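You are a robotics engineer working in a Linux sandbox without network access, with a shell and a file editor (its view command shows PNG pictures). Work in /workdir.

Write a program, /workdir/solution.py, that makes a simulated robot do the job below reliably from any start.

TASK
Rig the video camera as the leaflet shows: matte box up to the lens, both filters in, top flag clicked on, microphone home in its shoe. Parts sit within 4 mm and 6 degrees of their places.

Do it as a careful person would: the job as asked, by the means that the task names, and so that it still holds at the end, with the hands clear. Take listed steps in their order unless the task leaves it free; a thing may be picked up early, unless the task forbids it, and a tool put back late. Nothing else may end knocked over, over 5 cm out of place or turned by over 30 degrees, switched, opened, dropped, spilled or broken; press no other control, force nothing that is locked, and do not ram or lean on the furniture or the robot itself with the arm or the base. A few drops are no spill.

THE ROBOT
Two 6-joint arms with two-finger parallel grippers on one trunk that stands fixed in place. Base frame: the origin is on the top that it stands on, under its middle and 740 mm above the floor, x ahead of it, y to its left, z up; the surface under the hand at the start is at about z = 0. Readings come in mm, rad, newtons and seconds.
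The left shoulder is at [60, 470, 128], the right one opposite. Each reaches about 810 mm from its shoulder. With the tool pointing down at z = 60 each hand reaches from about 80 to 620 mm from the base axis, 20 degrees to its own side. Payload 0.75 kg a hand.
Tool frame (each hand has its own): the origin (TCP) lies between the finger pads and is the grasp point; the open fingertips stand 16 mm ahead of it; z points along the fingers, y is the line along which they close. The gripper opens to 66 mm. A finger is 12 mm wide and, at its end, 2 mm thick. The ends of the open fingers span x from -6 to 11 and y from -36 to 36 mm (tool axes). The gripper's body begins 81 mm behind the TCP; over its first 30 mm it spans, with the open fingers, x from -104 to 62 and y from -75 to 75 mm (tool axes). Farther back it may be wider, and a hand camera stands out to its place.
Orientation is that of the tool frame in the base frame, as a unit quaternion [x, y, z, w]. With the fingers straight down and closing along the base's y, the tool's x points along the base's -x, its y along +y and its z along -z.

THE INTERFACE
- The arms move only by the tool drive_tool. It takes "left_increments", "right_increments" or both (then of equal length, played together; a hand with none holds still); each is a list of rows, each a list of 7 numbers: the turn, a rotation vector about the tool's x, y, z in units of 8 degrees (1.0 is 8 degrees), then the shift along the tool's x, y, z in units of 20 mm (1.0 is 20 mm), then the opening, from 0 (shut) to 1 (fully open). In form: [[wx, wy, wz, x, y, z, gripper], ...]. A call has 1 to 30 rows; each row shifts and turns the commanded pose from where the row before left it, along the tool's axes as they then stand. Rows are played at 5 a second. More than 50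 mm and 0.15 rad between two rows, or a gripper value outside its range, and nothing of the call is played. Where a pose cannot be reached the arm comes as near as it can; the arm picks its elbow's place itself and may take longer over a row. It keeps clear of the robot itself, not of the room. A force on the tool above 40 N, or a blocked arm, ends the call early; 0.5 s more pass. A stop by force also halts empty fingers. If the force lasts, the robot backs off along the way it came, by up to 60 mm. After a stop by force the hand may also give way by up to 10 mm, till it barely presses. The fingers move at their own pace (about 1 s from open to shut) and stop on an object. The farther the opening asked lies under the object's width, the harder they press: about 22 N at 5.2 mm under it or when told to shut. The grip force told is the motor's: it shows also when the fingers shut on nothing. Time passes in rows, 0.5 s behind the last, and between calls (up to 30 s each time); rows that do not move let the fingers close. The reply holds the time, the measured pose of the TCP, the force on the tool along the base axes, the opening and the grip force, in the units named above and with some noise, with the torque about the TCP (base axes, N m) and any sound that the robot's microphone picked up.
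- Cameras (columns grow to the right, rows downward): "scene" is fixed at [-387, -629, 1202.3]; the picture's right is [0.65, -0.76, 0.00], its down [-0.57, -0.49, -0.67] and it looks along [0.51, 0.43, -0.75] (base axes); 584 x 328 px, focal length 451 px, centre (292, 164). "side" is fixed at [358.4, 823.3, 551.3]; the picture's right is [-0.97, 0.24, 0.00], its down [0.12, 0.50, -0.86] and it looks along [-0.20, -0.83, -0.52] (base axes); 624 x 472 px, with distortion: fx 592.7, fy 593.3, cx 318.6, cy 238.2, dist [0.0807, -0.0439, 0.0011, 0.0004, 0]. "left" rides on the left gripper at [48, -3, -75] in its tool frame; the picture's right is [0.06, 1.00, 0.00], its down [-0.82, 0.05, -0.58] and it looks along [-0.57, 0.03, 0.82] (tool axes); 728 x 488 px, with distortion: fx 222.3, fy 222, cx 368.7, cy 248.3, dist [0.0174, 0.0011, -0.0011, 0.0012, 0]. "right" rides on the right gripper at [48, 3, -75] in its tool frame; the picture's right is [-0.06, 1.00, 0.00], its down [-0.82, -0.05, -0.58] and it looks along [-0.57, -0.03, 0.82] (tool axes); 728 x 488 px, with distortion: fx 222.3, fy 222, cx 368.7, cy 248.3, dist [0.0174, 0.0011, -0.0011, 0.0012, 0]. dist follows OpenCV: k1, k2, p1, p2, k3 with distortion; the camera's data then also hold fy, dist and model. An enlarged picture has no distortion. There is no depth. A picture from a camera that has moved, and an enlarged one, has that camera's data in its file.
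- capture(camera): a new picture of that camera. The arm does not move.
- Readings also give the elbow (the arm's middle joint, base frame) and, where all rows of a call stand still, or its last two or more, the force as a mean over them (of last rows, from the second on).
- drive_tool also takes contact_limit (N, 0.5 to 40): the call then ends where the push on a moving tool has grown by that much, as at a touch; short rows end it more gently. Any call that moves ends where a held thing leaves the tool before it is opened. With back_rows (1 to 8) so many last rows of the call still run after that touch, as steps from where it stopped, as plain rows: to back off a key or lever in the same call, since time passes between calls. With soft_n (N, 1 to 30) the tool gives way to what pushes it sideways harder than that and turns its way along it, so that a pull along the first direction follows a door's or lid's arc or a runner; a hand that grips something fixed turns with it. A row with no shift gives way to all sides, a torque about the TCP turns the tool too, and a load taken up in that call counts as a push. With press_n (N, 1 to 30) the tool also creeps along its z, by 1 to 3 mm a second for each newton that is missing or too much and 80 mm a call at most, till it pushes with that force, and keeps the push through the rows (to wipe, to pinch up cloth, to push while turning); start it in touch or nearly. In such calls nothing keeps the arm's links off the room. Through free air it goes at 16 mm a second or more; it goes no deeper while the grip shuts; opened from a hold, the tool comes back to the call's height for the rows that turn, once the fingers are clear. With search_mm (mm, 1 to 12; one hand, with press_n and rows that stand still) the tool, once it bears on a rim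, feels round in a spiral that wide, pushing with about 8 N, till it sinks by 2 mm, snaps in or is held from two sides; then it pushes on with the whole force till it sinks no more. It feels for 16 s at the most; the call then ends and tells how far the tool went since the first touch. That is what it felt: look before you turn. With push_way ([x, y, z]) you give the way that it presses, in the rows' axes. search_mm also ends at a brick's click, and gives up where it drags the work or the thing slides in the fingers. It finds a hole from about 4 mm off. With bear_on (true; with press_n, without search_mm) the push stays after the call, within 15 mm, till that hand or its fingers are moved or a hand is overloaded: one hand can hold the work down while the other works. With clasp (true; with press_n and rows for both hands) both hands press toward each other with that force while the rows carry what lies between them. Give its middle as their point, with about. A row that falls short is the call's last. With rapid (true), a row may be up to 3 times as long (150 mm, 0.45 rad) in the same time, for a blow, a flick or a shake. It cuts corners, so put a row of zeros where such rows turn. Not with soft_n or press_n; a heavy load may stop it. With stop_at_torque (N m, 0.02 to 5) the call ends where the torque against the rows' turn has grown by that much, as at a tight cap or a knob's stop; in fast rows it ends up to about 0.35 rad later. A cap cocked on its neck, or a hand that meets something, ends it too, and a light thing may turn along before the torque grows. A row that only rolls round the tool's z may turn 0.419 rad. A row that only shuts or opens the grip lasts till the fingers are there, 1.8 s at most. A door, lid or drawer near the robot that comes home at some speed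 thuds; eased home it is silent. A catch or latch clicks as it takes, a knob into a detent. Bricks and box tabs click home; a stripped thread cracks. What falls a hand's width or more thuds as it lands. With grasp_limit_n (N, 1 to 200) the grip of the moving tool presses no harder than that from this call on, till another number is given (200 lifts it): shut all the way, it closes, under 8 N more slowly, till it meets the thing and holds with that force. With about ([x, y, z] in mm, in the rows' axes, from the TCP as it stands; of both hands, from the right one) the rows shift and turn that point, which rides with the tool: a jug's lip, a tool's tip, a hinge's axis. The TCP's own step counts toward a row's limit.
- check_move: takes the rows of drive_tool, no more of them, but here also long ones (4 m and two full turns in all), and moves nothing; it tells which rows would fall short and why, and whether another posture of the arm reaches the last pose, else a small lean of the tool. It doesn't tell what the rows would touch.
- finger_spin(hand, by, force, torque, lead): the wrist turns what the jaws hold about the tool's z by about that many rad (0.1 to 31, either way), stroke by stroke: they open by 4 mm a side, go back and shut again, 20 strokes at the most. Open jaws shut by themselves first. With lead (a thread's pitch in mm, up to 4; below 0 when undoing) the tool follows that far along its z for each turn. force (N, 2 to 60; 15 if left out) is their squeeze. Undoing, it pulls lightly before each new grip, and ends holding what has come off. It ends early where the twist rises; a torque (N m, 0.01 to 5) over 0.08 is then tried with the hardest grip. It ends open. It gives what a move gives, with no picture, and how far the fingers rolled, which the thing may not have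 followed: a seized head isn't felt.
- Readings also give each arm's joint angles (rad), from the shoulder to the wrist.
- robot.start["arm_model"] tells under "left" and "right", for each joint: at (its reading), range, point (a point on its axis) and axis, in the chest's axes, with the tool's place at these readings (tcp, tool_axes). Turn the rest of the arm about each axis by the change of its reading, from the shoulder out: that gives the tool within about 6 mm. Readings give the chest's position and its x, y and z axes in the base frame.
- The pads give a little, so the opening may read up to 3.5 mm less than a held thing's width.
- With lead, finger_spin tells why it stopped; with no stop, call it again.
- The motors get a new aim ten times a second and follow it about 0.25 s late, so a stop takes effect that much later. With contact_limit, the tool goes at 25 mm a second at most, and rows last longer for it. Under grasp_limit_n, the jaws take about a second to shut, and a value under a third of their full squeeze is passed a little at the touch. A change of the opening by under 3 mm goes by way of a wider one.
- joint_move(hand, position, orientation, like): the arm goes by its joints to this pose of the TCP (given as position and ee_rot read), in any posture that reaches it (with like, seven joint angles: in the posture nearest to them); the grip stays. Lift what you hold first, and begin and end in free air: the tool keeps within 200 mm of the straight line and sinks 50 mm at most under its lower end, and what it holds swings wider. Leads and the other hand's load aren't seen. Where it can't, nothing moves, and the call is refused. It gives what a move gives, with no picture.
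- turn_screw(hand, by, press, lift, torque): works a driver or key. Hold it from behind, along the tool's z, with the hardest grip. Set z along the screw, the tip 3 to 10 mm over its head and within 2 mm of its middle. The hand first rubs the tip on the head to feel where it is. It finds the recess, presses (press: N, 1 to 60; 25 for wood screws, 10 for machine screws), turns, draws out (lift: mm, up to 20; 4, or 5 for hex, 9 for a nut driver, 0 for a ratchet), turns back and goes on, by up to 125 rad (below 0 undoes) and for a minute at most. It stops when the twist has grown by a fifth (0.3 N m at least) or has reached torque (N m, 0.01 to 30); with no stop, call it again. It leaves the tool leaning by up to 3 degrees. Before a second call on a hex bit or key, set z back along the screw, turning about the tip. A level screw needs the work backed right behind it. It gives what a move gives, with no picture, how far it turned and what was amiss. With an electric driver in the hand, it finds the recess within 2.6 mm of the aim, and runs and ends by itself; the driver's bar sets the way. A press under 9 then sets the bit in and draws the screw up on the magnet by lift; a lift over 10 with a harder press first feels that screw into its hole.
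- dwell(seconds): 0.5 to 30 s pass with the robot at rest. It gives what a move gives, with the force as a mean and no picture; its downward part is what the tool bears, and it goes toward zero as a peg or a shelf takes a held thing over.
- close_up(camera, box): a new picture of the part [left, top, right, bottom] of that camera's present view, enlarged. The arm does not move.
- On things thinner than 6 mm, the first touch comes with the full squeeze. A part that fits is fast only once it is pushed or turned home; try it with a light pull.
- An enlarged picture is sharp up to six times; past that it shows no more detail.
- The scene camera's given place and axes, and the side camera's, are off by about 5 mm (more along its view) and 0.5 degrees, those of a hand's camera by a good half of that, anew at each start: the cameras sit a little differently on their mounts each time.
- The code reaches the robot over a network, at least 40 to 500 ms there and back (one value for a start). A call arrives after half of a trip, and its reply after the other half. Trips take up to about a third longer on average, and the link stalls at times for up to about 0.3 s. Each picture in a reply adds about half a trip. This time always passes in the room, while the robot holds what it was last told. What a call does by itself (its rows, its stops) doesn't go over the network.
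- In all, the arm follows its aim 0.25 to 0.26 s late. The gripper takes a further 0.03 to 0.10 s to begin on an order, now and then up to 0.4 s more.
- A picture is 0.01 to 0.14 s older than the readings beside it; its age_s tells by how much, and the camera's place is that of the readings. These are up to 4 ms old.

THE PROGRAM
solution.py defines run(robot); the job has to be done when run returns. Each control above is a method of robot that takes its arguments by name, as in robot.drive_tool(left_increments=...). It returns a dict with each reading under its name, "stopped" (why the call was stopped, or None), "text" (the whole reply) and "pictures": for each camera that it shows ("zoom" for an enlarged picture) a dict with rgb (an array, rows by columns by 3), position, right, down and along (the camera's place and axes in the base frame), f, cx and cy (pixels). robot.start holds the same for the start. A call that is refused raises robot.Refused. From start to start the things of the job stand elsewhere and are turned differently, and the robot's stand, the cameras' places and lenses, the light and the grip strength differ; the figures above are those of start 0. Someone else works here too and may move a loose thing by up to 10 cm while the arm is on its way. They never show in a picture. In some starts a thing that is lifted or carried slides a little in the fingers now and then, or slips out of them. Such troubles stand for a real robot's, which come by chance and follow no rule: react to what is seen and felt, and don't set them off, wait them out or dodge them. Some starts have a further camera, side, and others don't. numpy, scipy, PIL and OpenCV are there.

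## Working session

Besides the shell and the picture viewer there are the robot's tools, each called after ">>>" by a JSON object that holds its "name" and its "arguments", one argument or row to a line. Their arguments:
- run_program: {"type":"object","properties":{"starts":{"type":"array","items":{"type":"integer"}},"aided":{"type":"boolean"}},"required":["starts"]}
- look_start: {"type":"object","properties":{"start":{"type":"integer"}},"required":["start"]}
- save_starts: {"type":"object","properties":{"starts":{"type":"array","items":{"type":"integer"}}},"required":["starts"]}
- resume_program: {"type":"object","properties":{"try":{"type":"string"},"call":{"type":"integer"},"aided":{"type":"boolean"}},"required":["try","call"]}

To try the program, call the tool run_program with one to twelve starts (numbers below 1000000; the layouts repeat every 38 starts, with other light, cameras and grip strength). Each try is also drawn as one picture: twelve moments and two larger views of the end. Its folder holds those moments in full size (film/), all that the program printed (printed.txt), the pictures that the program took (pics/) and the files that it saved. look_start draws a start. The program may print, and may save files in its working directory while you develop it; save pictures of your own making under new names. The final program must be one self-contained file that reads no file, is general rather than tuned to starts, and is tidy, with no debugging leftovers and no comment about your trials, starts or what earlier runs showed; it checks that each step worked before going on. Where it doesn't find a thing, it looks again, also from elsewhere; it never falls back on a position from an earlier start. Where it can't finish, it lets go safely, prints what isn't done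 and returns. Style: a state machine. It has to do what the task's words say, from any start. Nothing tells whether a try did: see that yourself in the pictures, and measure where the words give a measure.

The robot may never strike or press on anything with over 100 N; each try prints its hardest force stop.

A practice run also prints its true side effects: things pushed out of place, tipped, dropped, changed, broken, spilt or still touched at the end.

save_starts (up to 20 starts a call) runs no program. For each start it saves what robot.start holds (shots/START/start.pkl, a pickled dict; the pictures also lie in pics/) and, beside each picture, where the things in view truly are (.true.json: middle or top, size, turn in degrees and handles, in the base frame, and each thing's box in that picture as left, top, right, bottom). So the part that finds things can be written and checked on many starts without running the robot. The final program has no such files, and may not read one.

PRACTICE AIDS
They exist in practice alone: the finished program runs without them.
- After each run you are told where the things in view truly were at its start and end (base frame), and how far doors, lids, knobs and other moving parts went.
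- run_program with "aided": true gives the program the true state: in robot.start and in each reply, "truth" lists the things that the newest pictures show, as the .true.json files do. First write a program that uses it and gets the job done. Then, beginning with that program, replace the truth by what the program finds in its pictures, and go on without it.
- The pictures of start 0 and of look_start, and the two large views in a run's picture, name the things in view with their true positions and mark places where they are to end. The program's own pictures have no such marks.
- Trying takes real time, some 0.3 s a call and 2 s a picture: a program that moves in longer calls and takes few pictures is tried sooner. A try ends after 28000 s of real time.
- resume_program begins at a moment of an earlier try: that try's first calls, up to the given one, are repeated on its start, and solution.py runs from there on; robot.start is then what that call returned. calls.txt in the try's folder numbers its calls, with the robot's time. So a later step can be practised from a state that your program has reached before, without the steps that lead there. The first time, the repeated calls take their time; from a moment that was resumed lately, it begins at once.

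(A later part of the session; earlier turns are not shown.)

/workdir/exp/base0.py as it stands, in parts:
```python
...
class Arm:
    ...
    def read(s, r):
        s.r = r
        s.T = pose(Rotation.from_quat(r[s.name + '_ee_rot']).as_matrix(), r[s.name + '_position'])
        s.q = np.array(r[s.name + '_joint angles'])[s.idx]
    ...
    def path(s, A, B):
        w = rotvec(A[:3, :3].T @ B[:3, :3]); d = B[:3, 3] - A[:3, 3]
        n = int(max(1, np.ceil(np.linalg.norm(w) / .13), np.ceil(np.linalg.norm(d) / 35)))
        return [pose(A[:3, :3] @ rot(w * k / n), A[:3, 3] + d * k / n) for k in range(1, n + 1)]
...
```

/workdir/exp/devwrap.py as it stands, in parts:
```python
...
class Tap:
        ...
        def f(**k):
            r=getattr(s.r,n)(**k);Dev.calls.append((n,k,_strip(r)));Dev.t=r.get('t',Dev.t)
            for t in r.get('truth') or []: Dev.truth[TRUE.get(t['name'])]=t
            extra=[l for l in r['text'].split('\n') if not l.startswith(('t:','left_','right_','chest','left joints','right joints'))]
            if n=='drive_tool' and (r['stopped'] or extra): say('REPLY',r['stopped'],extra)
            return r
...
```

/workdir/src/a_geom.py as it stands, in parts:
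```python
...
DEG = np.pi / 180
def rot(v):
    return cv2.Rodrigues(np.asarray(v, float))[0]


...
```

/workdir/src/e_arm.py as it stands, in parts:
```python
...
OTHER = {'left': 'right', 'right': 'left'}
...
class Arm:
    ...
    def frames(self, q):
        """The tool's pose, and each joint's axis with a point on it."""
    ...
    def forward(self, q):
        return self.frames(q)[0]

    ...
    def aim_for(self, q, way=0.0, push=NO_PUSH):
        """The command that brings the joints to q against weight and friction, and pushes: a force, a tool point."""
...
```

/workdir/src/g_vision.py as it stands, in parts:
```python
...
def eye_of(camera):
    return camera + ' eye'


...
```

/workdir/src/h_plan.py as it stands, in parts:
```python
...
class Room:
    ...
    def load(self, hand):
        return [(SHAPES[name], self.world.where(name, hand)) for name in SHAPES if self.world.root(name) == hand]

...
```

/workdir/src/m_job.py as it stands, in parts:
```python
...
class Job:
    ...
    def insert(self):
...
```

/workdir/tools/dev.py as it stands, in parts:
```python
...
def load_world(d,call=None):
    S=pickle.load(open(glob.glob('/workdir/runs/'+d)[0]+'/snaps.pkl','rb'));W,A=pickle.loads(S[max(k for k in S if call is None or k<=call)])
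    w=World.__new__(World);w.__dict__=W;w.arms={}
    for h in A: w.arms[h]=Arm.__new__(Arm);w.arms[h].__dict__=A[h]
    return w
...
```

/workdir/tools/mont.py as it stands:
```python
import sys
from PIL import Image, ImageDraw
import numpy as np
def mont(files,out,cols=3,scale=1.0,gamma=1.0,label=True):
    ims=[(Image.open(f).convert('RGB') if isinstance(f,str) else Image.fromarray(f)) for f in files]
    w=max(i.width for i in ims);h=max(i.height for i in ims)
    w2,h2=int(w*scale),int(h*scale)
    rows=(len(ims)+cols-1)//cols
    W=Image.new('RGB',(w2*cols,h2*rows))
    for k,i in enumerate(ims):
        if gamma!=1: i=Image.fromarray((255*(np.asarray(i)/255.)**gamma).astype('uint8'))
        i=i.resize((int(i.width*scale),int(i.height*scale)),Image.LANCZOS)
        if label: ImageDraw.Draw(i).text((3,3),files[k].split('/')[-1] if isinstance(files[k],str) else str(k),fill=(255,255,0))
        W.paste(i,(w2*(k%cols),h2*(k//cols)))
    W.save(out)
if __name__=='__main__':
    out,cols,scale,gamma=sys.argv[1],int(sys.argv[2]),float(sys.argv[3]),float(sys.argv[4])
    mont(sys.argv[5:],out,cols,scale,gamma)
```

```bash
cd /workdir && for s in 2 30 7 9 11; do echo == $s; awk '/STATE observe box/{p=1} /STATE choose/{p=0} p' runs/017_start$s/log.txt | grep -E "err|SETB|STATE seat|STATE rel" | cut -c1-150 | tail -22; done
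```

```text
== 2
[34 64s]  err d-12.5 (78.5 -0.2 -0.2 | -0.3 0.5 0.3) grip (1.3 -0.1 0.2 | -0.8 -0.1 -0.3) b0
[37 68s]  err d-4.4 (70.3 -1.6 -2.5 | -0.0 0.1 0.6) grip (1.2 0.0 0.2 | -0.6 0.2 -0.1) b0
[44 83s]  err d4.9 (61.0 -1.0 0.2 | -0.2 0.2 0.1) grip (1.3 -0.1 0.1 | -0.7 -0.1 -0.2) b0
[48 92s]  err d9.0 (57.0 -1.1 0.2 | -0.0 0.3 0.5) grip (1.3 -0.0 0.2 | -0.6 -0.3 -0.1) b0
[51 96s]  err d21.7 (44.2 -0.3 0.2 | -0.0 0.1 -0.0) grip (1.3 0.0 0.2 | -0.6 -0.4 -0.2) b0
[54 102s]  err d39.2 (26.8 -0.9 0.2 | -0.2 -0.2 0.5) grip (1.3 0.0 0.3 | -0.6 -0.6 -0.1) b0
[57 106s]  err d55.9 (10.0 -0.6 0.2 | -0.0 -0.2 0.4) grip (1.3 0.1 0.3 | -0.7 -0.6 -0.2) b0
[60 110s]  err d65.5 (0.5 -0.3 0.1 | -0.2 -0.3 0.3) grip (1.3 0.1 0.3 | -0.9 -0.9 -0.2) b0
[60 110s] STATE seat box right gap 55.40 (1.3 0.1 0.3 | -0.9 -0.9 -0.2)
[64 115s]  err d65.7 (0.2 -0.2 -0.0 | -0.0 -0.2 0.1) grip (1.2 0.0 0.5 | -1.1 -1.0 -0.2) b0
[64 115s] STATE release box right gap 55.40 (1.2 0.0 0.5 | -1.1 -1.0 -0.2)
[68 121s]  err d66.0 (-0.1 -0.3 -0.1 | -0.2 0.3 -0.0) grip  b0
== 30
[35 60s]  err d-16.2 (82.2 2.8 0.3 | 0.3 0.4 0.3) grip (0.7 0.0 -0.6 | -0.1 -0.1 -0.2) b0
[38 65s]  err d-6.0 (72.0 -0.1 -2.1 | -0.1 -0.1 0.5) grip (0.7 0.1 -0.5 | -0.0 -0.1 -0.1) b0
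[47 83s]  err d3.3 (62.6 -0.7 0.5 | -0.1 0.1 -0.1) grip (0.7 0.0 -0.5 | -0.1 -0.2 -0.2) b0
[51 92s]  err d6.3 (59.7 -0.7 0.8 | -0.1 0.3 0.3) grip (0.7 0.1 -0.4 | -0.1 -0.5 -0.1) b0
[54 95s]  err d15.5 (50.5 -0.6 0.1 | -0.1 0.1 0.2) grip (0.7 0.1 -0.3 | -0.1 -0.4 -0.1) b0
[57 100s]  err d31.9 (34.0 -0.7 0.2 | -0.2 -0.0 0.1) grip (0.7 0.1 -0.4 | -0.1 -0.5 -0.1) b0
[60 104s]  err d48.9 (17.0 -0.6 0.2 | -0.1 -0.1 0.0) grip (0.7 0.1 -0.3 | -0.2 -0.5 -0.2) b0
[63 109s]  err d65.7 (0.2 -0.4 0.2 | 0.1 -0.3 0.0) grip (0.6 0.1 -0.1 | -0.4 -0.4 -0.2) b0
[63 109s] STATE seat box right gap 55.60 (0.6 0.1 -0.1 | -0.4 -0.4 -0.2)
[67 113s]  err d66.3 (-0.4 -0.4 0.1 | -0.1 0.0 0.1) grip (0.6 0.1 -0.1 | -0.3 -0.5 -0.2) b0
[67 113s] STATE release box right gap 55.60 (0.6 0.1 -0.1 | -0.3 -0.5 -0.2)
[71 120s]  err d66.2 (-0.2 -0.2 0.0 | -0.1 0.2 -0.0) grip  b0
== 7
[38 54s]  err d-15.4 (81.3 -0.7 1.4 | 0.5 -0.1 0.0) grip (0.6 -0.1 -1.0 | -0.2 0.8 0.1) b0
[41 58s]  err d-6.7 (72.6 -1.0 -2.4 | 0.1 -0.6 -0.0) grip (0.5 -0.1 -1.0 | -0.2 0.8 0.0) b0
[50 75s]  err d1.8 (64.2 -1.4 0.0 | -0.0 0.0 0.1) grip (0.6 0.0 -1.0 | -0.2 0.8 0.1) b0
[54 83s]  err d2.8 (63.2 -0.6 0.6 | -0.1 -0.4 -0.2) grip (0.5 0.0 -0.8 | 0.3 1.0 0.0) b0
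[57 86s]  err d0.4 (65.6 -1.1 -1.3 | 0.1 -0.2 0.1) grip (0.5 0.1 -0.9 | 0.3 0.9 0.0) b1
[63 98s]  err d3.5 (62.4 -0.7 0.5 | 0.1 0.1 0.1) grip (0.5 0.1 -0.8 | 0.4 0.9 -0.0) b1
[67 107s]  err d6.2 (59.7 -0.6 0.6 | 0.0 0.2 0.2) grip (0.5 0.0 -0.8 | 0.4 1.1 0.0) b1
[70 110s]  err d15.3 (50.6 0.2 0.0 | 0.0 -0.0 0.3) grip (0.5 0.0 -0.8 | 0.4 1.3 0.1) b1
[73 114s]  err d32.1 (33.9 0.1 0.1 | -0.0 -0.2 0.0) grip (0.5 0.1 -0.8 | 0.5 1.3 0.1) b1
[76 118s]  err d48.5 (17.4 -0.2 0.2 | -0.2 -0.2 -0.1) grip (0.5 -0.0 -0.8 | 0.4 1.5 -0.1) b1
[79 122s]  err d63.5 (2.5 -0.2 0.1 | -0.1 -0.4 -0.1) grip (0.4 -0.0 -0.8 | 0.5 1.6 -0.1) b1
[79 122s] STATE seat box right gap 55.40 (0.4 -0.0 -0.8 | 0.5 1.6 -0.1)
[83 127s]  err d65.6 (0.4 -0.3 0.1 | 0.1 0.0 0.1) grip (0.4 -0.0 -0.8 | 0.5 1.7 -0.1) b1
[83 127s] STATE release box right gap 55.40 (0.4 -0.0 -0.8 | 0.5 1.7 -0.1)
[87 132s]  err d66.1 (-0.2 -0.1 0.1 | 0.1 0.0 0.2) grip  b1
== 9
[38 61s]  err d-18.0 (84.0 0.2 2.5 | -0.1 0.2 -0.6) grip (-0.6 -0.1 0.5 | 0.5 -0.1 -0.2) b0
[41 64s]  err d-3.6 (69.5 -0.4 -0.3 | -0.3 -0.2 -0.1) grip (-0.6 -0.1 0.4 | 0.4 -0.1 -0.2) b0
[50 82s]  err d3.5 (62.5 0.3 0.3 | -0.1 0.1 -0.0) grip (-0.5 0.0 0.4 | 0.4 -0.1 -0.3) b0
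[54 90s]  err d6.0 (59.9 -0.2 0.1 | -0.1 -0.0 -0.1) grip (-0.4 0.0 0.3 | 0.4 -0.2 -0.3) b0
[57 93s]  err d14.8 (51.2 -0.3 0.1 | -0.2 -0.6 0.6) grip (0.4 0.1 -0.1 | 1.0 0.2 -0.0) b0
[60 97s]  err d33.4 (32.6 -0.2 0.2 | -0.4 -0.3 0.0) grip (0.4 0.1 -0.2 | 1.0 0.2 -0.1) b0
[63 102s]  err d34.2 (31.8 0.2 -0.2 | 0.0 -1.8 -0.1) grip (1.0 -0.1 -0.1 | 0.3 -0.8 0.8) b0
[66 104s]  err d34.1 (31.8 -0.4 0.1 | 0.0 0.2 -0.2) grip (1.2 -0.1 -0.2 | 0.3 -1.1 0.8) b1
[72 116s]  err d34.7 (31.3 -0.5 0.2 | 0.2 0.1 -0.1) grip (1.2 -0.1 -0.2 | 0.3 -1.5 0.7) b1
[75 120s]  err d51.4 (14.5 -0.6 0.2 | -0.1 -0.4 -0.2) grip (1.2 -0.1 -0.0 | 0.5 -1.6 0.7) b1
[78 124s]  err d65.3 (0.7 -0.2 0.0 | 0.1 -0.3 -0.2) grip (1.3 -0.1 -0.1 | 0.5 -1.9 0.6) b1
[78 124s] STATE seat box right gap 55.40 (1.3 -0.1 -0.1 | 0.5 -1.9 0.6)
[82 128s]  err d65.4 (0.5 0.1 0.2 | -0.2 -0.2 -0.1) grip (1.3 -0.1 -0.2 | 0.7 -2.0 0.6) b1
[82 128s] STATE release box right gap 55.40 (1.3 -0.1 -0.2 | 0.7 -2.0 0.6)
[86 134s]  err d66.2 (-0.2 -1.3 0.1 | 0.0 0.2 -0.0) grip  b1
== 11
[126 266s] SETBACK stopped in row 9 (left hand): the held thing left the tool; the commanded pose is now the measured one
[157 341s]  err d-16.2 (82.2 -1.1 0.5 | 0.0 -0.5 -0.3) grip (0.1 0.0 -1.2 | -0.0 0.1 -0.1) b0
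[160 345s]  err d-6.1 (72.0 1.1 -1.7 | -0.0 -0.3 -0.3) grip (0.1 0.1 -1.1 | 0.1 0.1 -0.1) b0
[169 362s]  err d-0.0 (66.0 -2.9 -4.0 | -0.9 -0.6 -0.2) grip (0.3 0.1 -1.4 | -0.1 -0.2 0.2) b0
[172 365s]  err d-3.4 (69.4 1.1 -4.8 | -0.3 -0.4 -0.2) grip (0.3 0.1 -1.6 | -0.2 -0.1 0.1) b1
[182 385s]  err d-0.1 (66.0 -1.2 -5.8 | -0.4 -0.7 0.1) grip (0.4 -0.1 -7.9 | -0.9 -0.3 0.3) b1
[185 389s]  err d-4.2 (70.1 2.8 0.2 | -0.5 -0.1 -0.3) grip (0.4 -0.1 -7.9 | -1.1 -1.5 0.1) b2
[195 409s]  err d2.4 (63.5 0.0 0.3 | -0.1 -0.0 0.1) grip (0.5 -0.1 -8.0 | -1.2 -1.8 0.1) b2
[200 420s]  err d4.0 (61.9 -0.5 0.4 | -0.1 -0.1 0.1) grip (0.4 -0.2 -7.7 | -1.2 -1.6 0.2) b2
[204 429s]  err d6.9 (59.1 -0.1 0.7 | -0.1 0.0 0.1) grip (0.4 -0.2 -7.7 | -1.3 -1.8 0.2) b2
[207 433s]  err d19.1 (46.8 0.1 0.3 | -0.4 -0.0 0.1) grip (0.5 -0.2 -7.6 | -1.3 -2.1 0.2) b2
[210 437s]  err d35.9 (30.0 -0.2 0.2 | -0.2 -0.2 0.1) grip (0.5 -0.1 -7.6 | -1.2 -2.2 0.1) b2
[213 442s]  err d52.1 (13.8 -0.3 0.2 | -0.3 -0.5 0.2) grip (0.5 -0.2 -7.6 | -1.2 -2.2 0.1) b2
[216 446s]  err d52.2 (13.7 -0.1 -0.1 | -0.1 -1.1 0.2) grip (0.2 1.1 -7.2 | 0.4 -1.8 0.5) b2
[219 450s]  err d53.5 (12.4 -0.2 0.0 | -0.1 -0.0 -0.1) grip (0.2 0.3 -7.2 | 0.4 -1.9 0.4) b3
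[226 465s]  err d52.6 (13.4 -0.4 0.7 | -0.0 -0.0 0.0) grip (0.3 0.2 -7.4 | 0.3 -2.0 0.4) b3
[229 469s]  err d64.6 (1.3 -0.4 0.1 | -0.2 -0.4 0.0) grip (0.3 0.3 -7.4 | 0.3 -2.0 0.4) b3
[229 469s] STATE seat box right gap 55.40 (0.3 0.3 -7.4 | 0.3 -2.0 0.4)
[233 474s]  err d64.7 (1.2 0.1 0.1 | -0.2 -0.5 0.0) grip (0.3 0.3 -7.6 | 0.2 -2.2 0.5) b3
[237 478s]  err d65.2 (0.7 -0.2 0.4 | -0.1 -0.5 0.1) grip (0.3 0.3 -7.4 | 0.3 -2.2 0.5) b3
[237 478s] STATE release box right gap 55.40 (0.3 0.3 -7.4 | 0.3 -2.2 0.5)
[241 485s]  err d64.9 (1.1 1.1 -0.1 | 0.4 0.1 0.1) grip  b3
```

```bash
cd /workdir && python3 tools/ov.py 017_start10 2 1.0 101r 102r 101 102 && head -8 runs/017_start10/log.txt | cut -c1-150; python3 - <<'EOF'
import sys;sys.path.insert(0,'/workdir/tools')
from dev import *
for s in (2,30,7,9,10,11):
    S=pickle.load(open(f'/workdir/runs/017_start{s}/log.pkl','rb'))
    for c in (0,60,None):
        w=load_world(f'017_start{s}',c)
        print(s,c,[w.value[eye_of(h)][:3,3] for h in OTHER])
    print([ (f['name'],round(f['q'],2),f['n']) for f in S[2][:2]])
EOF
```

```text
[0 0s]   fit right right q0.99 n158 s1 (0.1 -2.5 0.6 | -0.1 -0.1 0.2) 
[0 0s]   fit left left q0.98 n159 s1 (2.1 -0.7 -1.3 | 0.0 0.0 -0.2) 
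[0 0s] STATE survey None
[6 9s] EXAM scene leaflet [ 530. -310.  132.] 1 0.99,0.75,0.63:? 0.76,0.78,0.63:? 0.35,0.72,0.71:? 0.23,0.69,0.86:?
[7 9s] EXAM scene rig [263. -74.  89.] 1 0.75,0.85,0.81:? 0.41,0.76,0.71:? 0.29,0.80,0.85:? 0.29,0.80,0.96:?
[8 9s] EXAM scene red [394. 157.  61.] 1 0.93,0.72,0.66:? 0.81,0.68,0.27:? 0.67,0.72,0.47:? 0.65,0.67,0.65:?
[9 9s] EXAM scene box [ 225. -385.   75.] 1 0.93,0.73,0.30:? 0.39,0.71,0.48:? 0.31,0.71,0.69:? 0.28,0.59,0.76:?
[10 9s] EXAM scene box [  18. -324.   75.] 1 0.37,0.69,0.33:? 0.25,0.63,0.31:? 0.21,0.80,0.45:? 0.18,0.86,0.54:?
2 0 [array([ 46.27,  -1.62, -76.83]), array([ 45.04,   4.55, -75.35])]
2 60 [array([ 46.36,  -1.97, -76.85]), array([ 45.  ,   4.82, -75.35])]
2 None [array([ 46.02,  -1.69, -77.45]), array([ 44.82,   4.83, -75.08])]
[('right', np.float64(0.95), 158), ('left', np.float64(0.93), 158)]
30 0 [array([ 49.2 ,  -2.96, -76.91]), array([ 46.57,   3.59, -74.98])]
30 60 [array([ 49.24,  -3.03, -76.86]), array([ 46.42,   3.84, -75.01])]
30 None [array([ 48.94,  -3.08, -77.4 ]), array([ 46.23,   2.79, -75.03])]
[('right', np.float64(0.95), 158), ('left', np.float64(0.96), 158)]
7 0 [array([ 48.48,  -1.86, -78.55]), array([ 50.02,   2.47, -80.19])]
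7 60 [array([ 48.48,  -1.82, -78.55]), array([ 50.35,   2.22, -80.06])]
7 None [array([ 48.68,  -1.33, -78.48]), array([ 50.55,   2.24, -80.09])]
[('right', np.float64(0.99), 151), ('left', np.float64(0.96), 156)]
9 0 [array([ 47.87,  -3.18, -75.36]), array([ 49.7 ,   1.76, -78.78])]
9 60 [array([ 47.88,  -3.16, -75.35]), array([ 49.61,   1.63, -78.88])]
9 None [array([ 46.87,  -3.04, -75.79]), array([ 50.01,   1.86, -78.94])]
[('right', np.float64(0.98), 153), ('left', np.float64(0.98), 158)]
10 0 [array([ 46.35,  -3.09, -74.19]), array([ 47.76,   4.51, -76.04])]
10 60 [array([ 46.37,  -3.02, -74.18]), array([ 47.89,   3.92, -76.07])]
10 None [array([ 46.34,  -2.91, -74.18]), array([ 47.6 ,   4.48, -76.28])]
[('right', np.float64(0.99), 158), ('left', np.float64(0.98), 159)]
11 0 [array([ 45.19,  -3.26, -72.33]), array([ 49.52,   2.88, -79.72])]
11 60 [array([ 45.16,  -3.27, -72.36]), array([ 49.53,   2.92, -79.72])]
11 None [array([ 45.95,  -2.82, -72.13]), array([ 49.47,   3.14, -79.84])]
[('right', np.float64(0.95), 151), ('left', np.float64(0.97), 159)]
```

View /workdir/view/a.png

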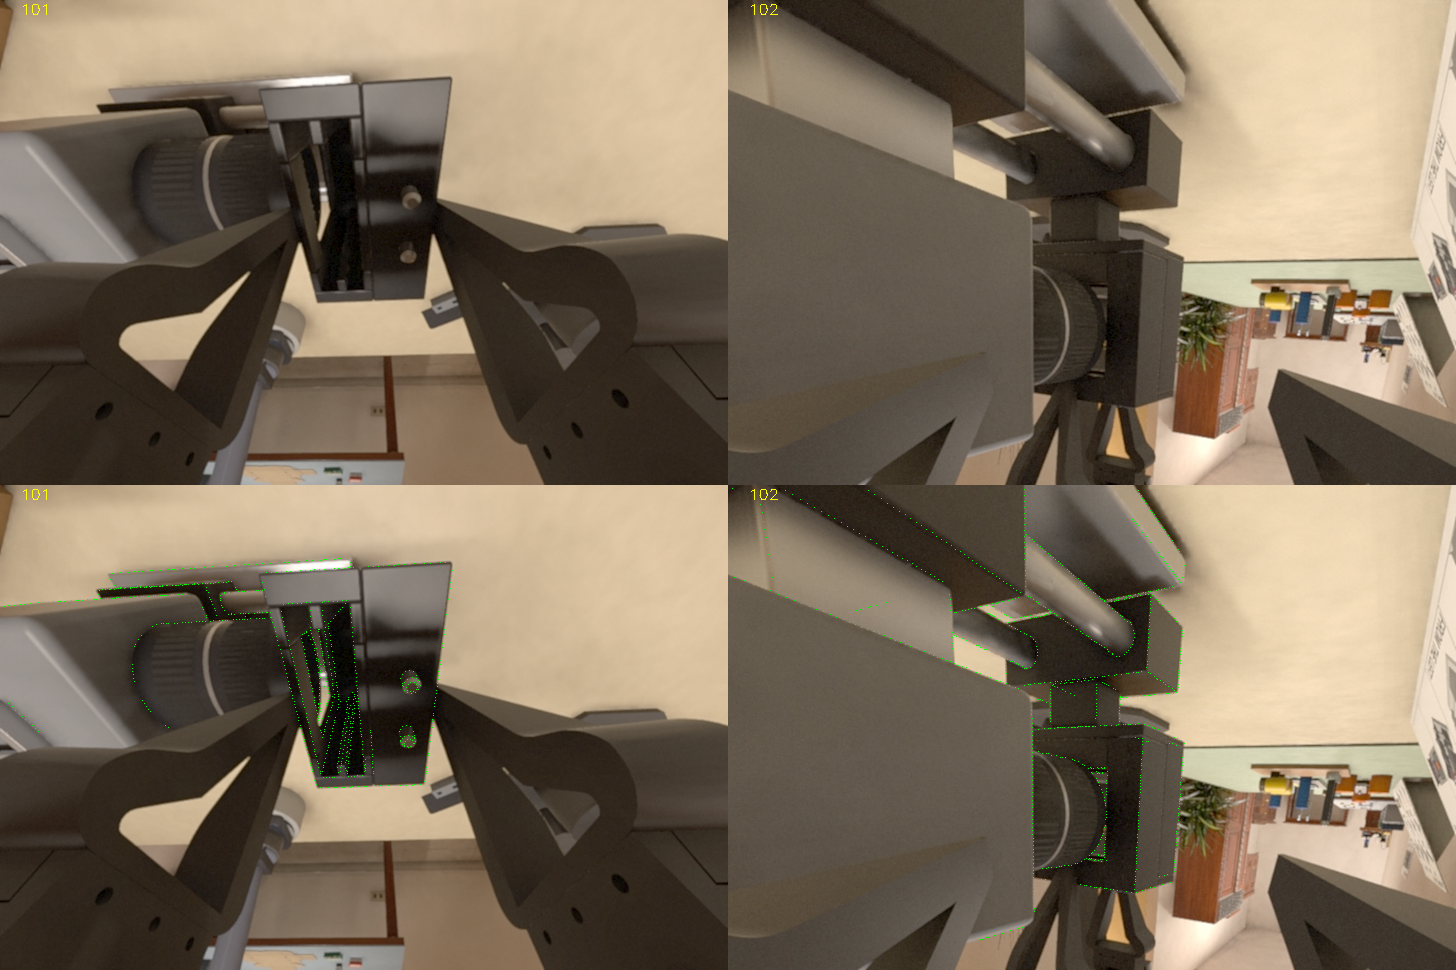

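```bash
cd /workdir && cat > tools/push.py <<'EOF'
# push.py run hand from to : lag of the tool behind its aim, in the rig's axes
import sys;sys.path.insert(0,'/workdir/tools')
from jl import *
arm,out=load(sys.argv[1],sys.argv[2]);R=rot(-90*DEG*Z)
L=open(glob.glob('/workdir/runs/'+sys.argv[1])[0]+'/log.txt').read().split('\n');E={int(l[1:].split()[0]):l for l in L if ' err ' in l}
f=lambda v:''.join(f'{x:5.1f}' for x in v);last=0
for m in out:
    if int(sys.argv[3])<=m.i<=int(sys.argv[4]):
        for k in range(last or m.i,m.i):
            if k in E: print('     ',E[k][:130])
        last=m.i
        P=lambda q:R.T@arm.forward(q)[:3,3]
        d=m.A[-2]-arm.aim_for(m.q) if len(m.A)>1 else np.zeros(6)
        T,axes,points=arm.frames(m.q);J=np.cross(axes,T[:3,3]-points)/1000
        tau=np.sign(d)*np.maximum(abs(d)-arm.FRICTION-[0,4e-3,0,0,0,0],0)/arm.GIVE
        print(f'{m.i:3d} n{len(m.A):2d} moved',f(P(m.q)-P(m.q0)),'lag',f(P(m.q+d)-P(m.q)),'F',f(R.T@np.linalg.solve(J[:3],tau[:3])),'|',''.join(f'{x*1e3:4.0f}' for x in d))
EOF
python3 tools/push.py 017_start10 right 84 175
```

```text
 85 n12 moved  -8.7  1.0 -0.2 lag  -6.7 -0.9 -0.3 F -17.6  6.5 -6.0 |   17  15 -16  -4   1  21
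      [87 143s]  err d15.5 (50.4 0.5 0.1 | -0.2 0.0 0.3) grip (0.1 0.1 0.1 | -0.0 -0.0 -0.2) b1
 88 n14 moved -13.8 -0.3  0.1 lag  -7.0 -0.7 -0.8 F -16.4  6.0 -6.0 |   15  15 -15  -3  -3  22
      [90 147s]  err d29.2 (36.8 0.5 0.2 | -0.2 0.0 0.3) grip (0.1 -0.0 0.1 | -0.1 0.0 -0.2) b1
 91 n14 moved -13.9  0.3 -0.1 lag  -6.9 -1.6 -0.8 F -15.0  3.5 -5.0 |   17  14 -14  -4  -2  23
      [93 152s]  err d42.8 (23.1 0.5 0.1 | -0.3 -0.1 0.1) grip (0.1 0.0 0.1 | -0.1 0.1 -0.3) b1
 94 n14 moved -13.3 -0.9  0.0 lag  -7.4 -0.7 -1.1 F -17.9  6.9 -6.3 |   14  16 -16  -3  -4  17
      [96 156s]  err d54.6 (11.4 0.3 -0.1 | -0.1 -0.5 0.1) grip (0.2 -0.0 0.0 | 0.2 -0.2 -0.3) b1
 97 n10 moved  -5.5  0.1 -0.5 lag  -8.3 -1.0 -0.7 F -26.4 12.0 -8.2 |   16  20 -22  -2   2  16
      [99 159s]  err d61.8 (4.1 0.4 0.2 | -0.2 0.2 0.0) grip (0.2 -0.0 0.1 | 0.3 -0.1 -0.3) b1
100 n 7 moved  -0.4  0.0  0.1 lag  -6.6 -1.0 -1.2 F -23.1  9.9 -7.8 |   15  19 -20  -6   5  16
      [102 162s]  err d62.3 (3.7 0.4 0.3 | -0.2 0.2 -0.0) grip (0.2 0.0 0.0 | 0.3 -0.0 -0.3) b1
103 n 5 moved   2.7 -1.0  0.1 lag  -0.8 -1.8  0.3 F  -1.1 -1.6  0.0 |    8  -0  -0  -5   3  12
      [105 164s]  err d60.0 (6.0 -0.2 0.2 | 0.1 0.4 0.2) grip (0.2 0.0 -0.1 | 0.3 -0.1 -0.3) b2
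106 n 7 moved  -0.3  0.2  0.1 lag  -4.7 -0.1 -1.0 F -15.6  8.2 -5.7 |    9  15 -16  -3   4  11
107 n30 moved  -1.3  0.2  0.3 lag  -4.9 -1.7  5.2 F  -5.9  0.3  0.6 |   11  -5 -11   0  -2   3
108 n 2 moved   0.6 -0.1 -0.1 lag  -5.5 -1.6  5.3 F -10.9  3.1  1.2 |   12  -1 -17  -1   3   6
      [110 175s]  err d61.0 (5.0 0.4 0.5 | 0.2 0.4 0.2) grip (0.3 0.0 -0.1 | 0.3 -0.3 -0.2) b2
111 n 5 moved   1.1  0.8 -0.1 lag  -0.7  1.6 -1.1 F  -3.1  2.2 -2.2 |    0   9  -8  -5   4  11
      [113 177s]  err d59.6 (6.4 0.4 0.4 | -0.2 0.4 0.1) grip (0.3 0.0 -0.1 | 0.3 -0.2 -0.2) b3
114 n 7 moved  -0.2 -0.0  0.4 lag  -4.6 -0.9 -1.4 F -10.3  2.4 -4.3 |   13  13 -11  -7  -0  15
115 n30 moved  -1.6 -0.3 -0.2 lag  -1.1 -1.7 -4.5 F  -1.9 -0.1 -1.3 |    7   8   6  -2  -6  15
116 n 8 moved   0.9  0.1 -0.2 lag  -5.6 -2.3  5.6 F -10.8  1.7  1.1 |   15  -2 -16  -2   3   8
      [118 189s]  err d60.7 (5.2 0.2 0.4 | -0.1 0.4 0.1) grip (0.3 0.1 -0.1 | 0.4 -0.3 -0.3) b3
119 n 8 moved  -1.8  1.1  0.1 lag  -6.9 -1.8 -1.3 F -14.6  2.5 -5.0 |   18  14 -13  -7  -4  25
      [121 192s]  err d61.3 (4.6 0.0 0.2 | -0.6 -0.1 0.3) grip (0.3 0.0 -0.1 | 0.4 -0.1 -0.3) b3
122 n 6 moved   2.8 -1.6 -0.0 lag  -0.3 -2.8  0.2 F  -1.6 -2.3 -0.0 |   10  -5   6  -6  -2  18
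      [124 194s]  err d59.6 (6.3 -0.2 0.3 | -0.1 0.4 0.4) grip (0.3 0.0 -0.2 | 0.4 -0.3 -0.2) b4
125 n 5 moved   0.1  0.3  0.2 lag   0.3 -0.8 -3.6 F   0.0  0.0  0.0 |    1   5   6   1  -3   6
126 n 5 moved   1.4  0.5  0.0 lag  -3.4 -2.3 -3.5 F  -4.6  0.3 -3.5 |    9  11  -2   2  -3  17
127 n 7 moved   0.2 -0.0  0.0 lag  -1.5 -3.8  0.1 F   1.3 -6.6  0.9 |   14  -8  10  -6  -9  22
128 n30 moved  -1.3 -0.9 -0.2 lag  -1.4 -2.5 -3.5 F  -1.5 -0.9 -0.7 |    8   7   3   0  -2  15
129 n 9 moved   0.7  0.2 -0.1 lag  -5.6 -2.9  5.7 F  -9.9  0.5  0.9 |   16  -4 -14  -1   3  12
      [131 210s]  err d59.0 (7.0 -0.1 0.5 | 0.1 0.4 0.4) grip (0.3 0.1 -0.1 | 0.5 -0.5 -0.2) b4
132 n 9 moved  -3.7  1.3  0.3 lag  -6.9 -1.4 -1.6 F -18.3  6.6 -6.7 |   15  17 -16  -4  -1  25
      [134 213s]  err d61.6 (4.4 0.1 0.3 | -0.4 0.0 0.4) grip (0.3 0.0 -0.2 | 0.5 -0.2 -0.2) b4
135 n 6 moved   1.5 -0.7 -0.4 lag   0.9 -1.8  0.1 F   4.7 -4.6  1.4 |    7  -9  11  -7  -7  19
      [137 215s]  err d60.5 (5.4 -0.3 0.2 | -0.3 0.2 0.6) grip (0.3 0.0 -0.1 | 0.5 -0.2 -0.2) b5
138 n 5 moved  -0.3  0.1  0.5 lag   0.3  0.9 -4.2 F  -1.0  0.7 -1.1 |   -0   8   5  -4  -6  15
139 n 5 moved   2.1  0.5 -0.1 lag  -2.2  0.6 -3.9 F  -4.1  2.4 -4.1 |    5  12  -1  -6  -7  17
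140 n 6 moved   0.5 -0.1 -0.1 lag  -1.4 -2.4 -0.4 F   1.0 -4.9 -0.1 |   12  -6   9  -7 -12  21
141 n30 moved  -1.6 -0.5 -0.0 lag  -1.2 -1.5 -4.9 F   1.1 -1.1 -0.7 |    5   7   8   1 -11  11
142 n 8 moved   0.3 -0.1  0.1 lag  -5.2 -1.7  4.9 F  -6.1 -0.2  0.5 |   12  -4 -11  -1  -3   8
      [144 230s]  err d59.8 (6.1 0.1 0.5 | -0.1 0.4 0.4) grip (0.3 0.0 -0.2 | 0.5 -0.4 -0.2) b5
145 n 8 moved  -2.6  0.2  0.1 lag  -7.0 -1.0 -1.3 F -23.6  9.8 -8.1 |   16  19 -20  -6   3  24
      [147 233s]  err d62.1 (3.8 0.3 0.4 | -0.2 0.2 0.4) grip (0.3 0.0 -0.2 | 0.5 -0.4 -0.2) b5
148 n 5 moved   3.2 -0.8 -0.1 lag  -0.6 -2.7  1.4 F  -1.1 -1.7 -0.0 |    9  -5   2  -3   2  15
      [150 235s]  err d58.4 (7.6 -0.3 0.3 | -0.1 -0.1 0.3) grip (0.3 0.1 -0.1 | 0.6 -0.4 -0.2) b6
151 n 5 moved  -0.1  1.0  0.2 lag  -2.5 -0.2  2.3 F   0.0  0.0  0.0 |    4  -3  -4   1  -5   7
152 n 5 moved   0.9  0.1  0.2 lag  -4.6 -1.2  2.1 F  -1.4 -1.7  0.0 |    9  -0  -7   1  -7  15
153 n 6 moved   0.2  0.2 -0.1 lag  -0.9 -3.7  0.8 F   5.2 -8.2  3.1 |   12 -11  11  -4  -9  18
154 n30 moved  -1.3 -1.8 -0.3 lag  -1.3 -1.6 -3.3 F  -0.4 -0.5 -0.0 |    6   4   6  -0  -7  12
155 n 8 moved   1.1  0.2  0.4 lag  -5.9 -2.2  6.2 F  -7.8  0.2  1.1 |   14  -6 -13   1  -3  10
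      [157 250s]  err d58.2 (7.8 -0.0 0.5 | 0.2 0.2 0.4) grip (0.4 0.1 -0.2 | 0.6 -1.0 -0.2) b6
158 n 6 moved   3.8  0.4 -0.4 lag  -0.0 -0.7 -0.5 F   0.0  0.0  0.0 |    2  -0   2  -1  -0  12
      [160 253s]  err d54.7 (11.3 -0.1 0.3 | -0.1 0.3 0.1) grip (0.4 0.1 -0.2 | 0.5 -0.9 -0.2) b7
161 n 5 moved   0.3  0.1 -0.0 lag  -0.9  0.0 -4.1 F  -1.9  1.3 -2.0 |   -0   9   3   3  -6   0
162 n 5 moved   0.5 -0.0  0.1 lag  -4.0 -1.4 -4.1 F  -4.3  0.1 -3.2 |    9  10   1   0 -12   6
163 n 6 moved  -0.2  0.2 -0.1 lag  -1.3 -2.6 -6.0 F  -0.3 -2.3 -2.4 |    9   9  10  -1  -9  14
164 n30 moved  -0.6 -0.3  0.0 lag  -1.9 -2.3 -4.8 F  -2.8 -0.2 -1.9 |    8   9   6   0  -7  14
165 n 8 moved   0.0 -0.3  0.2 lag  -5.6 -2.3  4.8 F  -8.4  0.4  0.8 |   14  -2 -13  -1   0  10
      [167 267s]  err d55.1 (10.8 -0.3 0.5 | 0.1 0.5 0.3) grip (0.4 0.1 -0.3 | 0.6 -1.1 -0.2) b7
168 n12 moved  -7.1  1.0  0.0 lag  -7.6 -0.9 -1.3 F -18.0  6.5 -6.2 |   15  16 -16  -3  -5  22
      [170 271s]  err d60.5 (5.5 -0.1 0.3 | -0.2 -0.3 0.4) grip (0.5 0.1 -0.3 | 0.7 -1.2 -0.2) b7
171 n 7 moved  -1.3  0.3 -0.2 lag  -6.9 -0.7 -1.3 F -10.3  2.5 -3.9 |   13  12 -11  -2 -10  20
      [173 274s]  err d61.7 (4.2 0.1 0.2 | -0.2 -0.2 0.4) grip (0.5 0.1 -0.3 | 0.6 -1.2 -0.2) b7
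174 n 6 moved   5.0 -0.3  0.4 lag  -0.3  1.0  0.2 F   0.0  0.0  0.0 |   -1  -3   3  -1  -8  13
```

```bash
cd /workdir && awk '/STATE approach blue/{p=1} p' runs/017_start30/log.txt | grep -E "err|SETB|STATE|REPLY" | grep -v "STATE insert" | cut -c1-170 | head -70; grep -n "SETBACK" runs/017_start30/log.txt
```

```text
[122 217s] STATE approach blue
[133 243s] STATE grasp blue
[135 245s] STATE lift blue right gap 24.80 (-1.5 0.1 -0.6 | 0.1 0.1 0.6)
[137 250s] STATE carry blue right gap 24.80 (-1.5 0.1 -0.5 | -0.1 -0.0 0.4)
[141 257s] STATE observe blue right gap 24.80 (-1.6 0.0 -0.3 | -0.2 0.0 0.4)
[145 264s]  err d-11.5 (-2.2 -2.3 92.5 | -3.9 0.7 0.4) box (0.1 -0.5 0.1 | -0.1 0.4 -0.4) grip (-1.8 0.1 -0.2 | 0.2 0.5 0.6) b0
[149 268s]  err d-4.5 (-0.7 0.8 85.5 | -2.7 0.2 -0.2) box (0.2 -0.4 0.2 | -0.1 0.2 -0.3) grip (-1.8 0.1 -0.1 | 0.1 0.5 0.5) b0
[159 287s]  err d5.3 (-0.1 -0.3 75.7 | -3.5 0.1 -0.9) box (0.7 -0.1 0.4 | -0.2 0.1 0.1) grip (-2.0 0.1 0.1 | -0.0 0.9 0.3) b0
[164 296s]  err d12.4 (0.6 -0.3 68.6 | -3.5 -1.5 -0.2) box (1.1 -0.3 0.3 | -0.2 0.2 0.3) grip (-1.6 0.1 -0.0 | 0.1 0.2 0.5) b0
[167 302s]  err d30.2 (-1.9 -0.2 50.8 | -0.2 -1.0 -0.1) box (0.4 -0.1 0.2 | -0.2 0.6 0.2) grip (-1.7 0.2 0.2 | 0.0 -0.1 0.2) b0
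[170 306s]  err d51.0 (35.4 0.2 30.0 | -0.1 -0.0 1.4) box (-0.0 -0.2 0.4 | -0.1 -0.4 0.4) grip (-1.6 0.5 -0.2 | 0.9 -0.2 0.5) b0
[174 317s]  err d34.9 (-0.4 -0.3 46.1 | -2.4 -1.7 0.0) box (36.6 -2.4 23.5 | 0.3 -7.1 3.0) grip (0.8 2.7 1.0 | -0.1 -6.0 2.4) b1
[185 348s]  err d7.0 (-27.7 1.9 74.0 | -1.2 -12.3 0.1) box (29.4 -2.7 0.8 | -0.2 -0.8 0.1) grip (-3.4 0.4 4.4 | 2.1 -12.8 0.9) b1
[190 358s]  err d-11.4 (20.8 -1.2 92.4 | -2.2 0.7 -0.2) box (2.3 -0.4 0.6 | -0.2 0.0 0.2) grip (-3.7 0.5 4.0 | 2.2 -12.4 0.7) b2
[201 381s]  err d2.5 (0.1 0.3 78.5 | -3.5 -0.1 -0.8) box (1.9 -0.0 -0.0 | -0.1 0.0 0.1) grip (-3.6 0.5 4.0 | 2.0 -12.4 0.7) b2
[207 393s]  err d4.5 (-0.7 0.4 76.5 | -3.3 0.1 -1.0) box (1.9 0.1 -0.1 | -0.2 -0.1 0.4) grip (-3.7 0.4 4.1 | 1.9 -12.5 0.6) b2
[213 404s]  err d7.1 (0.1 -0.6 73.9 | -3.2 -1.1 -0.1) box (1.7 -0.1 0.1 | -0.3 0.1 0.1) grip (-3.5 0.4 4.0 | 1.8 -13.3 0.6) b2
[217 409s]  err d12.0 (-0.8 0.3 69.0 | -0.3 -0.2 -0.0) box (0.5 0.0 0.5 | -0.3 -0.2 -0.0) grip (-3.3 0.6 3.6 | 2.3 -14.8 0.3) b2
[221 414s]  err d26.2 (0.3 -0.0 54.8 | 0.2 -1.9 0.3) box (0.8 -0.3 0.3 | -0.2 -0.0 -0.1) grip (-2.8 0.6 3.6 | 2.6 -17.2 0.3) b2
[225 420s]  err d37.7 (-0.2 -0.0 43.3 | -0.6 -1.8 0.4) box (0.4 -0.2 0.5 | -0.2 -0.3 0.0) grip (-2.6 0.7 3.3 | 3.5 -20.5 0.6) b2
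[228 425s]  err d49.2 (0.7 0.4 31.8 | -0.0 -1.6 0.6) box (0.7 -0.0 0.7 | -0.1 -0.8 0.0) grip (-1.9 0.6 3.3 | 4.4 -23.9 0.7) b2
[231 430s]  err d60.3 (0.8 0.4 20.7 | -0.1 -1.7 0.5) box (0.8 0.2 0.8 | -0.2 -0.8 0.0) grip (-1.3 0.7 3.6 | 5.5 -27.2 0.9) b2
[234 436s]  err d71.3 (-9.4 -6.5 9.7 | -5.0 5.7 -1.0) box (0.8 0.2 0.7 | -0.3 -0.8 0.0) grip (-4.5 2.5 5.9 | 6.8 -24.0 -4.6) b2
[238 448s]  err d-9.6 (2.2 8.9 90.6 | 1.3 -4.4 -0.4) box (1.3 -0.3 0.5 | -0.1 0.0 0.1) grip (-2.4 0.9 5.9 | 5.1 -27.7 0.0) b3
[248 471s]  err d1.9 (-0.8 0.6 79.1 | -2.6 0.1 -0.6) box (1.6 -0.1 0.4 | -0.2 -0.1 0.7) grip (-2.4 1.1 5.9 | 4.9 -28.0 0.5) b3
[253 484s]  err d5.6 (-0.5 -1.2 75.4 | -3.5 -0.2 -0.3) box (1.4 -0.1 0.4 | -0.2 -0.2 0.8) grip (-2.5 1.0 6.0 | 4.6 -28.4 0.6) b3
[259 496s]  err d8.3 (-0.4 -0.4 72.7 | -3.5 -1.9 0.0) box (0.7 -0.2 0.5 | -0.1 0.3 0.5) grip (-2.6 0.3 5.4 | 4.7 -30.1 1.2) b3
[263 501s]  err d20.4 (-0.3 0.2 60.6 | 0.6 -2.0 0.2) box (0.4 -0.3 0.6 | -0.2 0.3 0.1) grip (-2.2 0.2 5.4 | 4.9 -31.8 1.7) b3
[267 506s]  err d37.3 (-0.2 -0.3 43.7 | -0.6 -1.3 0.1) box (0.5 -0.3 0.7 | -0.1 0.1 -0.2) grip (-2.1 0.4 5.5 | 5.5 -33.5 1.6) b3
[270 511s]  err d55.3 (0.4 0.1 25.7 | -0.2 -1.2 0.3) box (0.0 -0.3 0.6 | -0.1 0.1 0.1) grip (-2.0 0.4 5.5 | 6.4 -34.9 1.6) b3
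[273 516s]  err d71.5 (-1.0 -0.2 9.5 | -0.5 0.0 -0.1) box (0.5 -0.1 0.9 | -0.1 -0.8 0.0) grip (-2.0 0.5 5.7 | 7.3 -36.5 1.3) b3
[277 520s]  err d76.0 (-0.8 0.6 5.0 | 0.0 0.1 0.2) box (0.6 -0.2 0.7 | -0.1 -0.5 -0.3) grip (-1.5 0.5 5.9 | 7.9 -38.3 1.6) b3
[281 524s]  err d74.7 (-1.3 0.8 6.3 | 0.1 0.7 0.2) box (0.4 -0.2 0.7 | -0.2 -0.3 -0.3) grip (-1.2 0.5 6.2 | 8.4 -39.4 1.8) b3
[285 528s]  err d73.2 (-1.4 0.3 7.8 | -0.2 0.5 0.1) box (0.9 -0.3 0.8 | -0.2 -0.9 -0.6) grip (-1.4 0.7 6.4 | 8.7 -39.9 1.5) b4
[293 544s]  err d74.2 (-1.2 -0.5 6.8 | -0.5 0.3 0.2) box (0.3 -0.2 0.6 | -0.2 -0.3 -0.1) grip (-1.6 0.7 6.7 | 9.5 -40.4 1.6) b4
[297 548s]  err d76.0 (-1.7 1.0 5.0 | -0.5 0.4 0.0) box (1.7 -1.9 3.3 | -0.1 -0.1 -0.4) grip (-1.3 0.7 6.5 | 9.9 -41.9 1.6) b4
[300 551s]  err d72.3 (32.1 0.4 8.7 | -0.5 2.2 0.5) box (0.7 -0.3 0.5 | -0.1 -0.2 -0.3) grip (-1.3 0.9 6.4 | 10.2 -40.6 1.1) b5
[308 573s]  err d70.5 (0.8 -1.4 10.5 | -1.2 -0.7 -0.2) box (1.1 0.1 1.3 | 0.3 -1.5 -0.1) grip (-1.7 1.6 7.1 | 11.3 -43.5 1.9) b5
[312 577s]  err d68.3 (-4.0 -0.0 12.7 | -0.8 2.0 0.6) box (0.6 0.2 0.9 | 0.3 -0.7 -0.2) grip (-2.1 1.2 7.1 | 12.7 -42.4 1.3) b6
[320 594s]  err d68.4 (-3.5 -1.0 12.6 | -1.2 1.4 0.5) box (0.8 0.2 0.9 | 0.2 -0.8 0.1) grip (-2.6 1.1 7.4 | 14.2 -42.4 1.0) b6
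[324 597s]  err d68.4 (-2.3 -0.8 12.6 | -1.1 0.8 0.2) box (1.2 -0.1 1.0 | 0.2 -1.3 -0.4) grip (-2.9 1.0 7.5 | 14.8 -42.6 1.1) b7
[332 614s]  err d67.5 (-4.3 -0.5 13.5 | -0.4 2.0 0.8) box (1.0 -0.0 1.0 | 0.2 -1.2 0.0) grip (-3.2 1.1 8.1 | 16.4 -41.8 1.5) b7
[336 617s]  err d67.2 (-4.5 -0.7 13.8 | -0.4 2.2 0.7) box (1.2 -0.2 1.1 | 0.2 -1.3 -0.1) grip (-3.5 0.9 8.3 | 17.5 -40.5 1.6) b8
[344 634s]  err d68.8 (-1.9 -0.8 12.2 | -0.9 0.6 0.1) box (1.6 0.0 1.1 | 0.1 -1.4 0.2) grip (-3.6 0.8 8.4 | 18.5 -41.5 1.9) b8
[348 639s]  err d66.5 (0.2 -0.2 14.5 | -0.3 0.4 -0.1) box (1.2 -0.0 1.1 | 0.1 -1.4 -0.2) grip (-3.3 0.8 8.2 | 18.6 -45.1 2.5) b8
[352 642s]  err d65.6 (0.7 0.0 15.4 | -0.2 0.2 -0.4) box (0.9 0.1 1.0 | 0.1 -1.1 -0.5) grip (-3.2 0.7 8.3 | 18.5 -46.0 2.9) b9
[360 659s]  err d63.1 (0.0 0.3 17.9 | 0.3 -0.2 0.2) box (0.3 0.1 0.7 | -0.1 -0.5 -0.4) grip (-3.2 0.6 8.5 | 19.0 -47.0 3.5) b9
[364 662s]  err d62.1 (0.0 -0.4 18.9 | -0.6 -0.0 -0.4) box (0.3 -0.0 0.7 | 0.1 -0.3 -0.3) grip (-3.2 0.6 8.5 | 19.1 -47.3 3.4) b10
[372 678s]  err d61.3 (-0.2 -0.5 19.7 | -0.9 -0.1 -0.1) box (0.2 0.0 0.6 | 0.1 -0.4 -0.2) grip (-3.4 0.5 8.7 | 20.0 -47.9 3.5) b10
[376 684s]  err d58.7 (-0.7 -0.0 22.3 | -0.1 1.3 -0.1) box (0.2 0.1 0.5 | 0.1 -0.2 -0.2) grip (-3.0 0.9 8.5 | 20.0 -50.2 3.5) b10
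[380 687s]  err d54.2 (-1.0 -0.2 26.8 | -0.8 0.2 -0.0) box (0.6 0.3 0.7 | 0.0 -0.7 -0.1) grip (-3.4 0.9 8.7 | 20.8 -51.1 3.3) b11
[388 704s]  err d55.9 (-0.0 -0.0 25.1 | -0.6 -0.4 -0.2) box (0.3 0.3 0.6 | -0.0 -0.5 -0.1) grip (-3.6 0.9 8.8 | 20.8 -52.1 3.2) b11
[392 707s]  err d55.5 (-0.3 -0.2 25.5 | -0.5 -0.1 -0.3) box (0.3 0.4 0.7 | -0.0 -0.5 -0.1) grip (-3.5 0.9 8.5 | 20.9 -52.2 3.1) b12
[397 722s] REPLY None ['right hand out of reach, approached as far as the arm can: row 1 (row 1: joint 4, 6 at its end (1 is at the shoulder); short by 3.0 mm and 0.017 r
[397 722s] SETBACK out of reach
[397 722s] STATE recover blue right gap 22.80 (-3.5 0.9 8.5 | 20.9 -52.2 3.1)
[404 739s] STATE carry blue right gap 22.80 (-3.5 0.9 8.5 | 20.9 -52.2 3.1)
[409 747s] STATE observe blue right gap 22.80 (-3.9 -0.4 8.5 | 20.7 -53.0 3.7)
[412 754s]  err d-15.5 (1.6 3.7 96.5 | -2.1 -0.4 -0.7) box (-0.5 0.4 0.6 | -0.1 -0.0 0.4) grip (-4.0 -0.3 8.5 | 21.0 -52.4 3.9) b0
[415 758s]  err d-3.7 (1.1 1.9 84.7 | -3.2 0.9 -0.5) box (-0.4 0.3 0.6 | -0.1 -0.2 0.5) grip (-3.8 -0.2 8.5 | 21.1 -52.2 4.0) b0
[424 777s]  err d0.3 (2.1 2.6 80.7 | -2.8 0.6 -0.5) box (0.1 0.2 0.5 | -0.1 -0.2 0.2) grip (-3.7 -0.1 8.4 | 21.0 -52.0 3.9) b0
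[427 780s]  err d-6.4 (1.5 -0.7 87.4 | -3.2 0.5 -0.1) box (-0.3 0.2 0.5 | -0.2 -0.1 0.4) grip (-3.7 0.0 8.5 | 21.1 -51.8 4.0) b1
[437 801s]  err d1.1 (1.7 1.9 79.9 | -2.9 0.0 0.0) box (0.4 0.1 0.4 | -0.2 -0.1 0.0) grip (-3.8 -0.1 8.6 | 21.0 -51.9 4.0) b1
[442 812s]  err d2.1 (0.3 0.8 78.9 | -2.7 0.6 -0.2) box (1.1 0.5 0.5 | -0.5 -0.1 0.1) grip (-3.8 -0.1 8.5 | 21.0 -51.4 3.9) b1
[447 823s]  err d5.1 (-1.0 0.7 75.9 | -2.8 0.3 0.1) box (1.9 0.8 0.7 | -0.8 -0.0 -0.0) grip (-4.3 0.4 8.0 | 21.1 -50.9 3.6) b1
[453 834s]  err d6.5 (-0.5 0.2 74.5 | -2.9 1.1 0.2) box (2.8 0.8 0.7 | -0.9 -0.2 -0.0) grip (-4.0 -0.4 8.8 | 21.6 -50.1 3.7) b1
[459 847s]  err d11.8 (0.4 -0.1 69.2 | -3.4 0.4 -0.1) box (3.1 0.8 0.8 | -0.9 0.1 0.2) grip (-3.9 -0.5 8.9 | 21.5 -49.1 3.7) b1
[463 852s]  err d30.9 (0.4 0.2 50.1 | 0.9 -0.5 -0.0) box (5.2 0.1 0.6 | -0.4 0.4 0.2) grip (-4.1 -0.6 8.8 | 21.6 -48.8 3.8) b1
[466 857s]  err d51.2 (0.0 1.0 29.8 | 1.0 0.2 0.1) box (5.2 -0.0 0.5 | -0.3 1.0 0.0) grip (-4.2 -0.7 8.9 | 21.8 -47.2 4.3) b1
[470 862s]  err d59.9 (-0.7 0.6 21.1 | 0.5 0.9 0.2) box (4.0 0.0 0.4 | -0.3 0.1 -0.3) grip (-3.9 -0.3 8.9 | 21.5 -47.9 4.3) b1
708:[397 722s] SETBACK out of reach
1230:[680 1214s] SETBACK the blue filter does not go in
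1742:[960 1667s] SETBACK the blue filter does not go in
2242:[1224 2095s] SETBACK the blue filter does not go in
2682:[1481 2515s] SETBACK the blue filter does not go in
3065:[1718 2921s] SETBACK the blue filter does not go in
```

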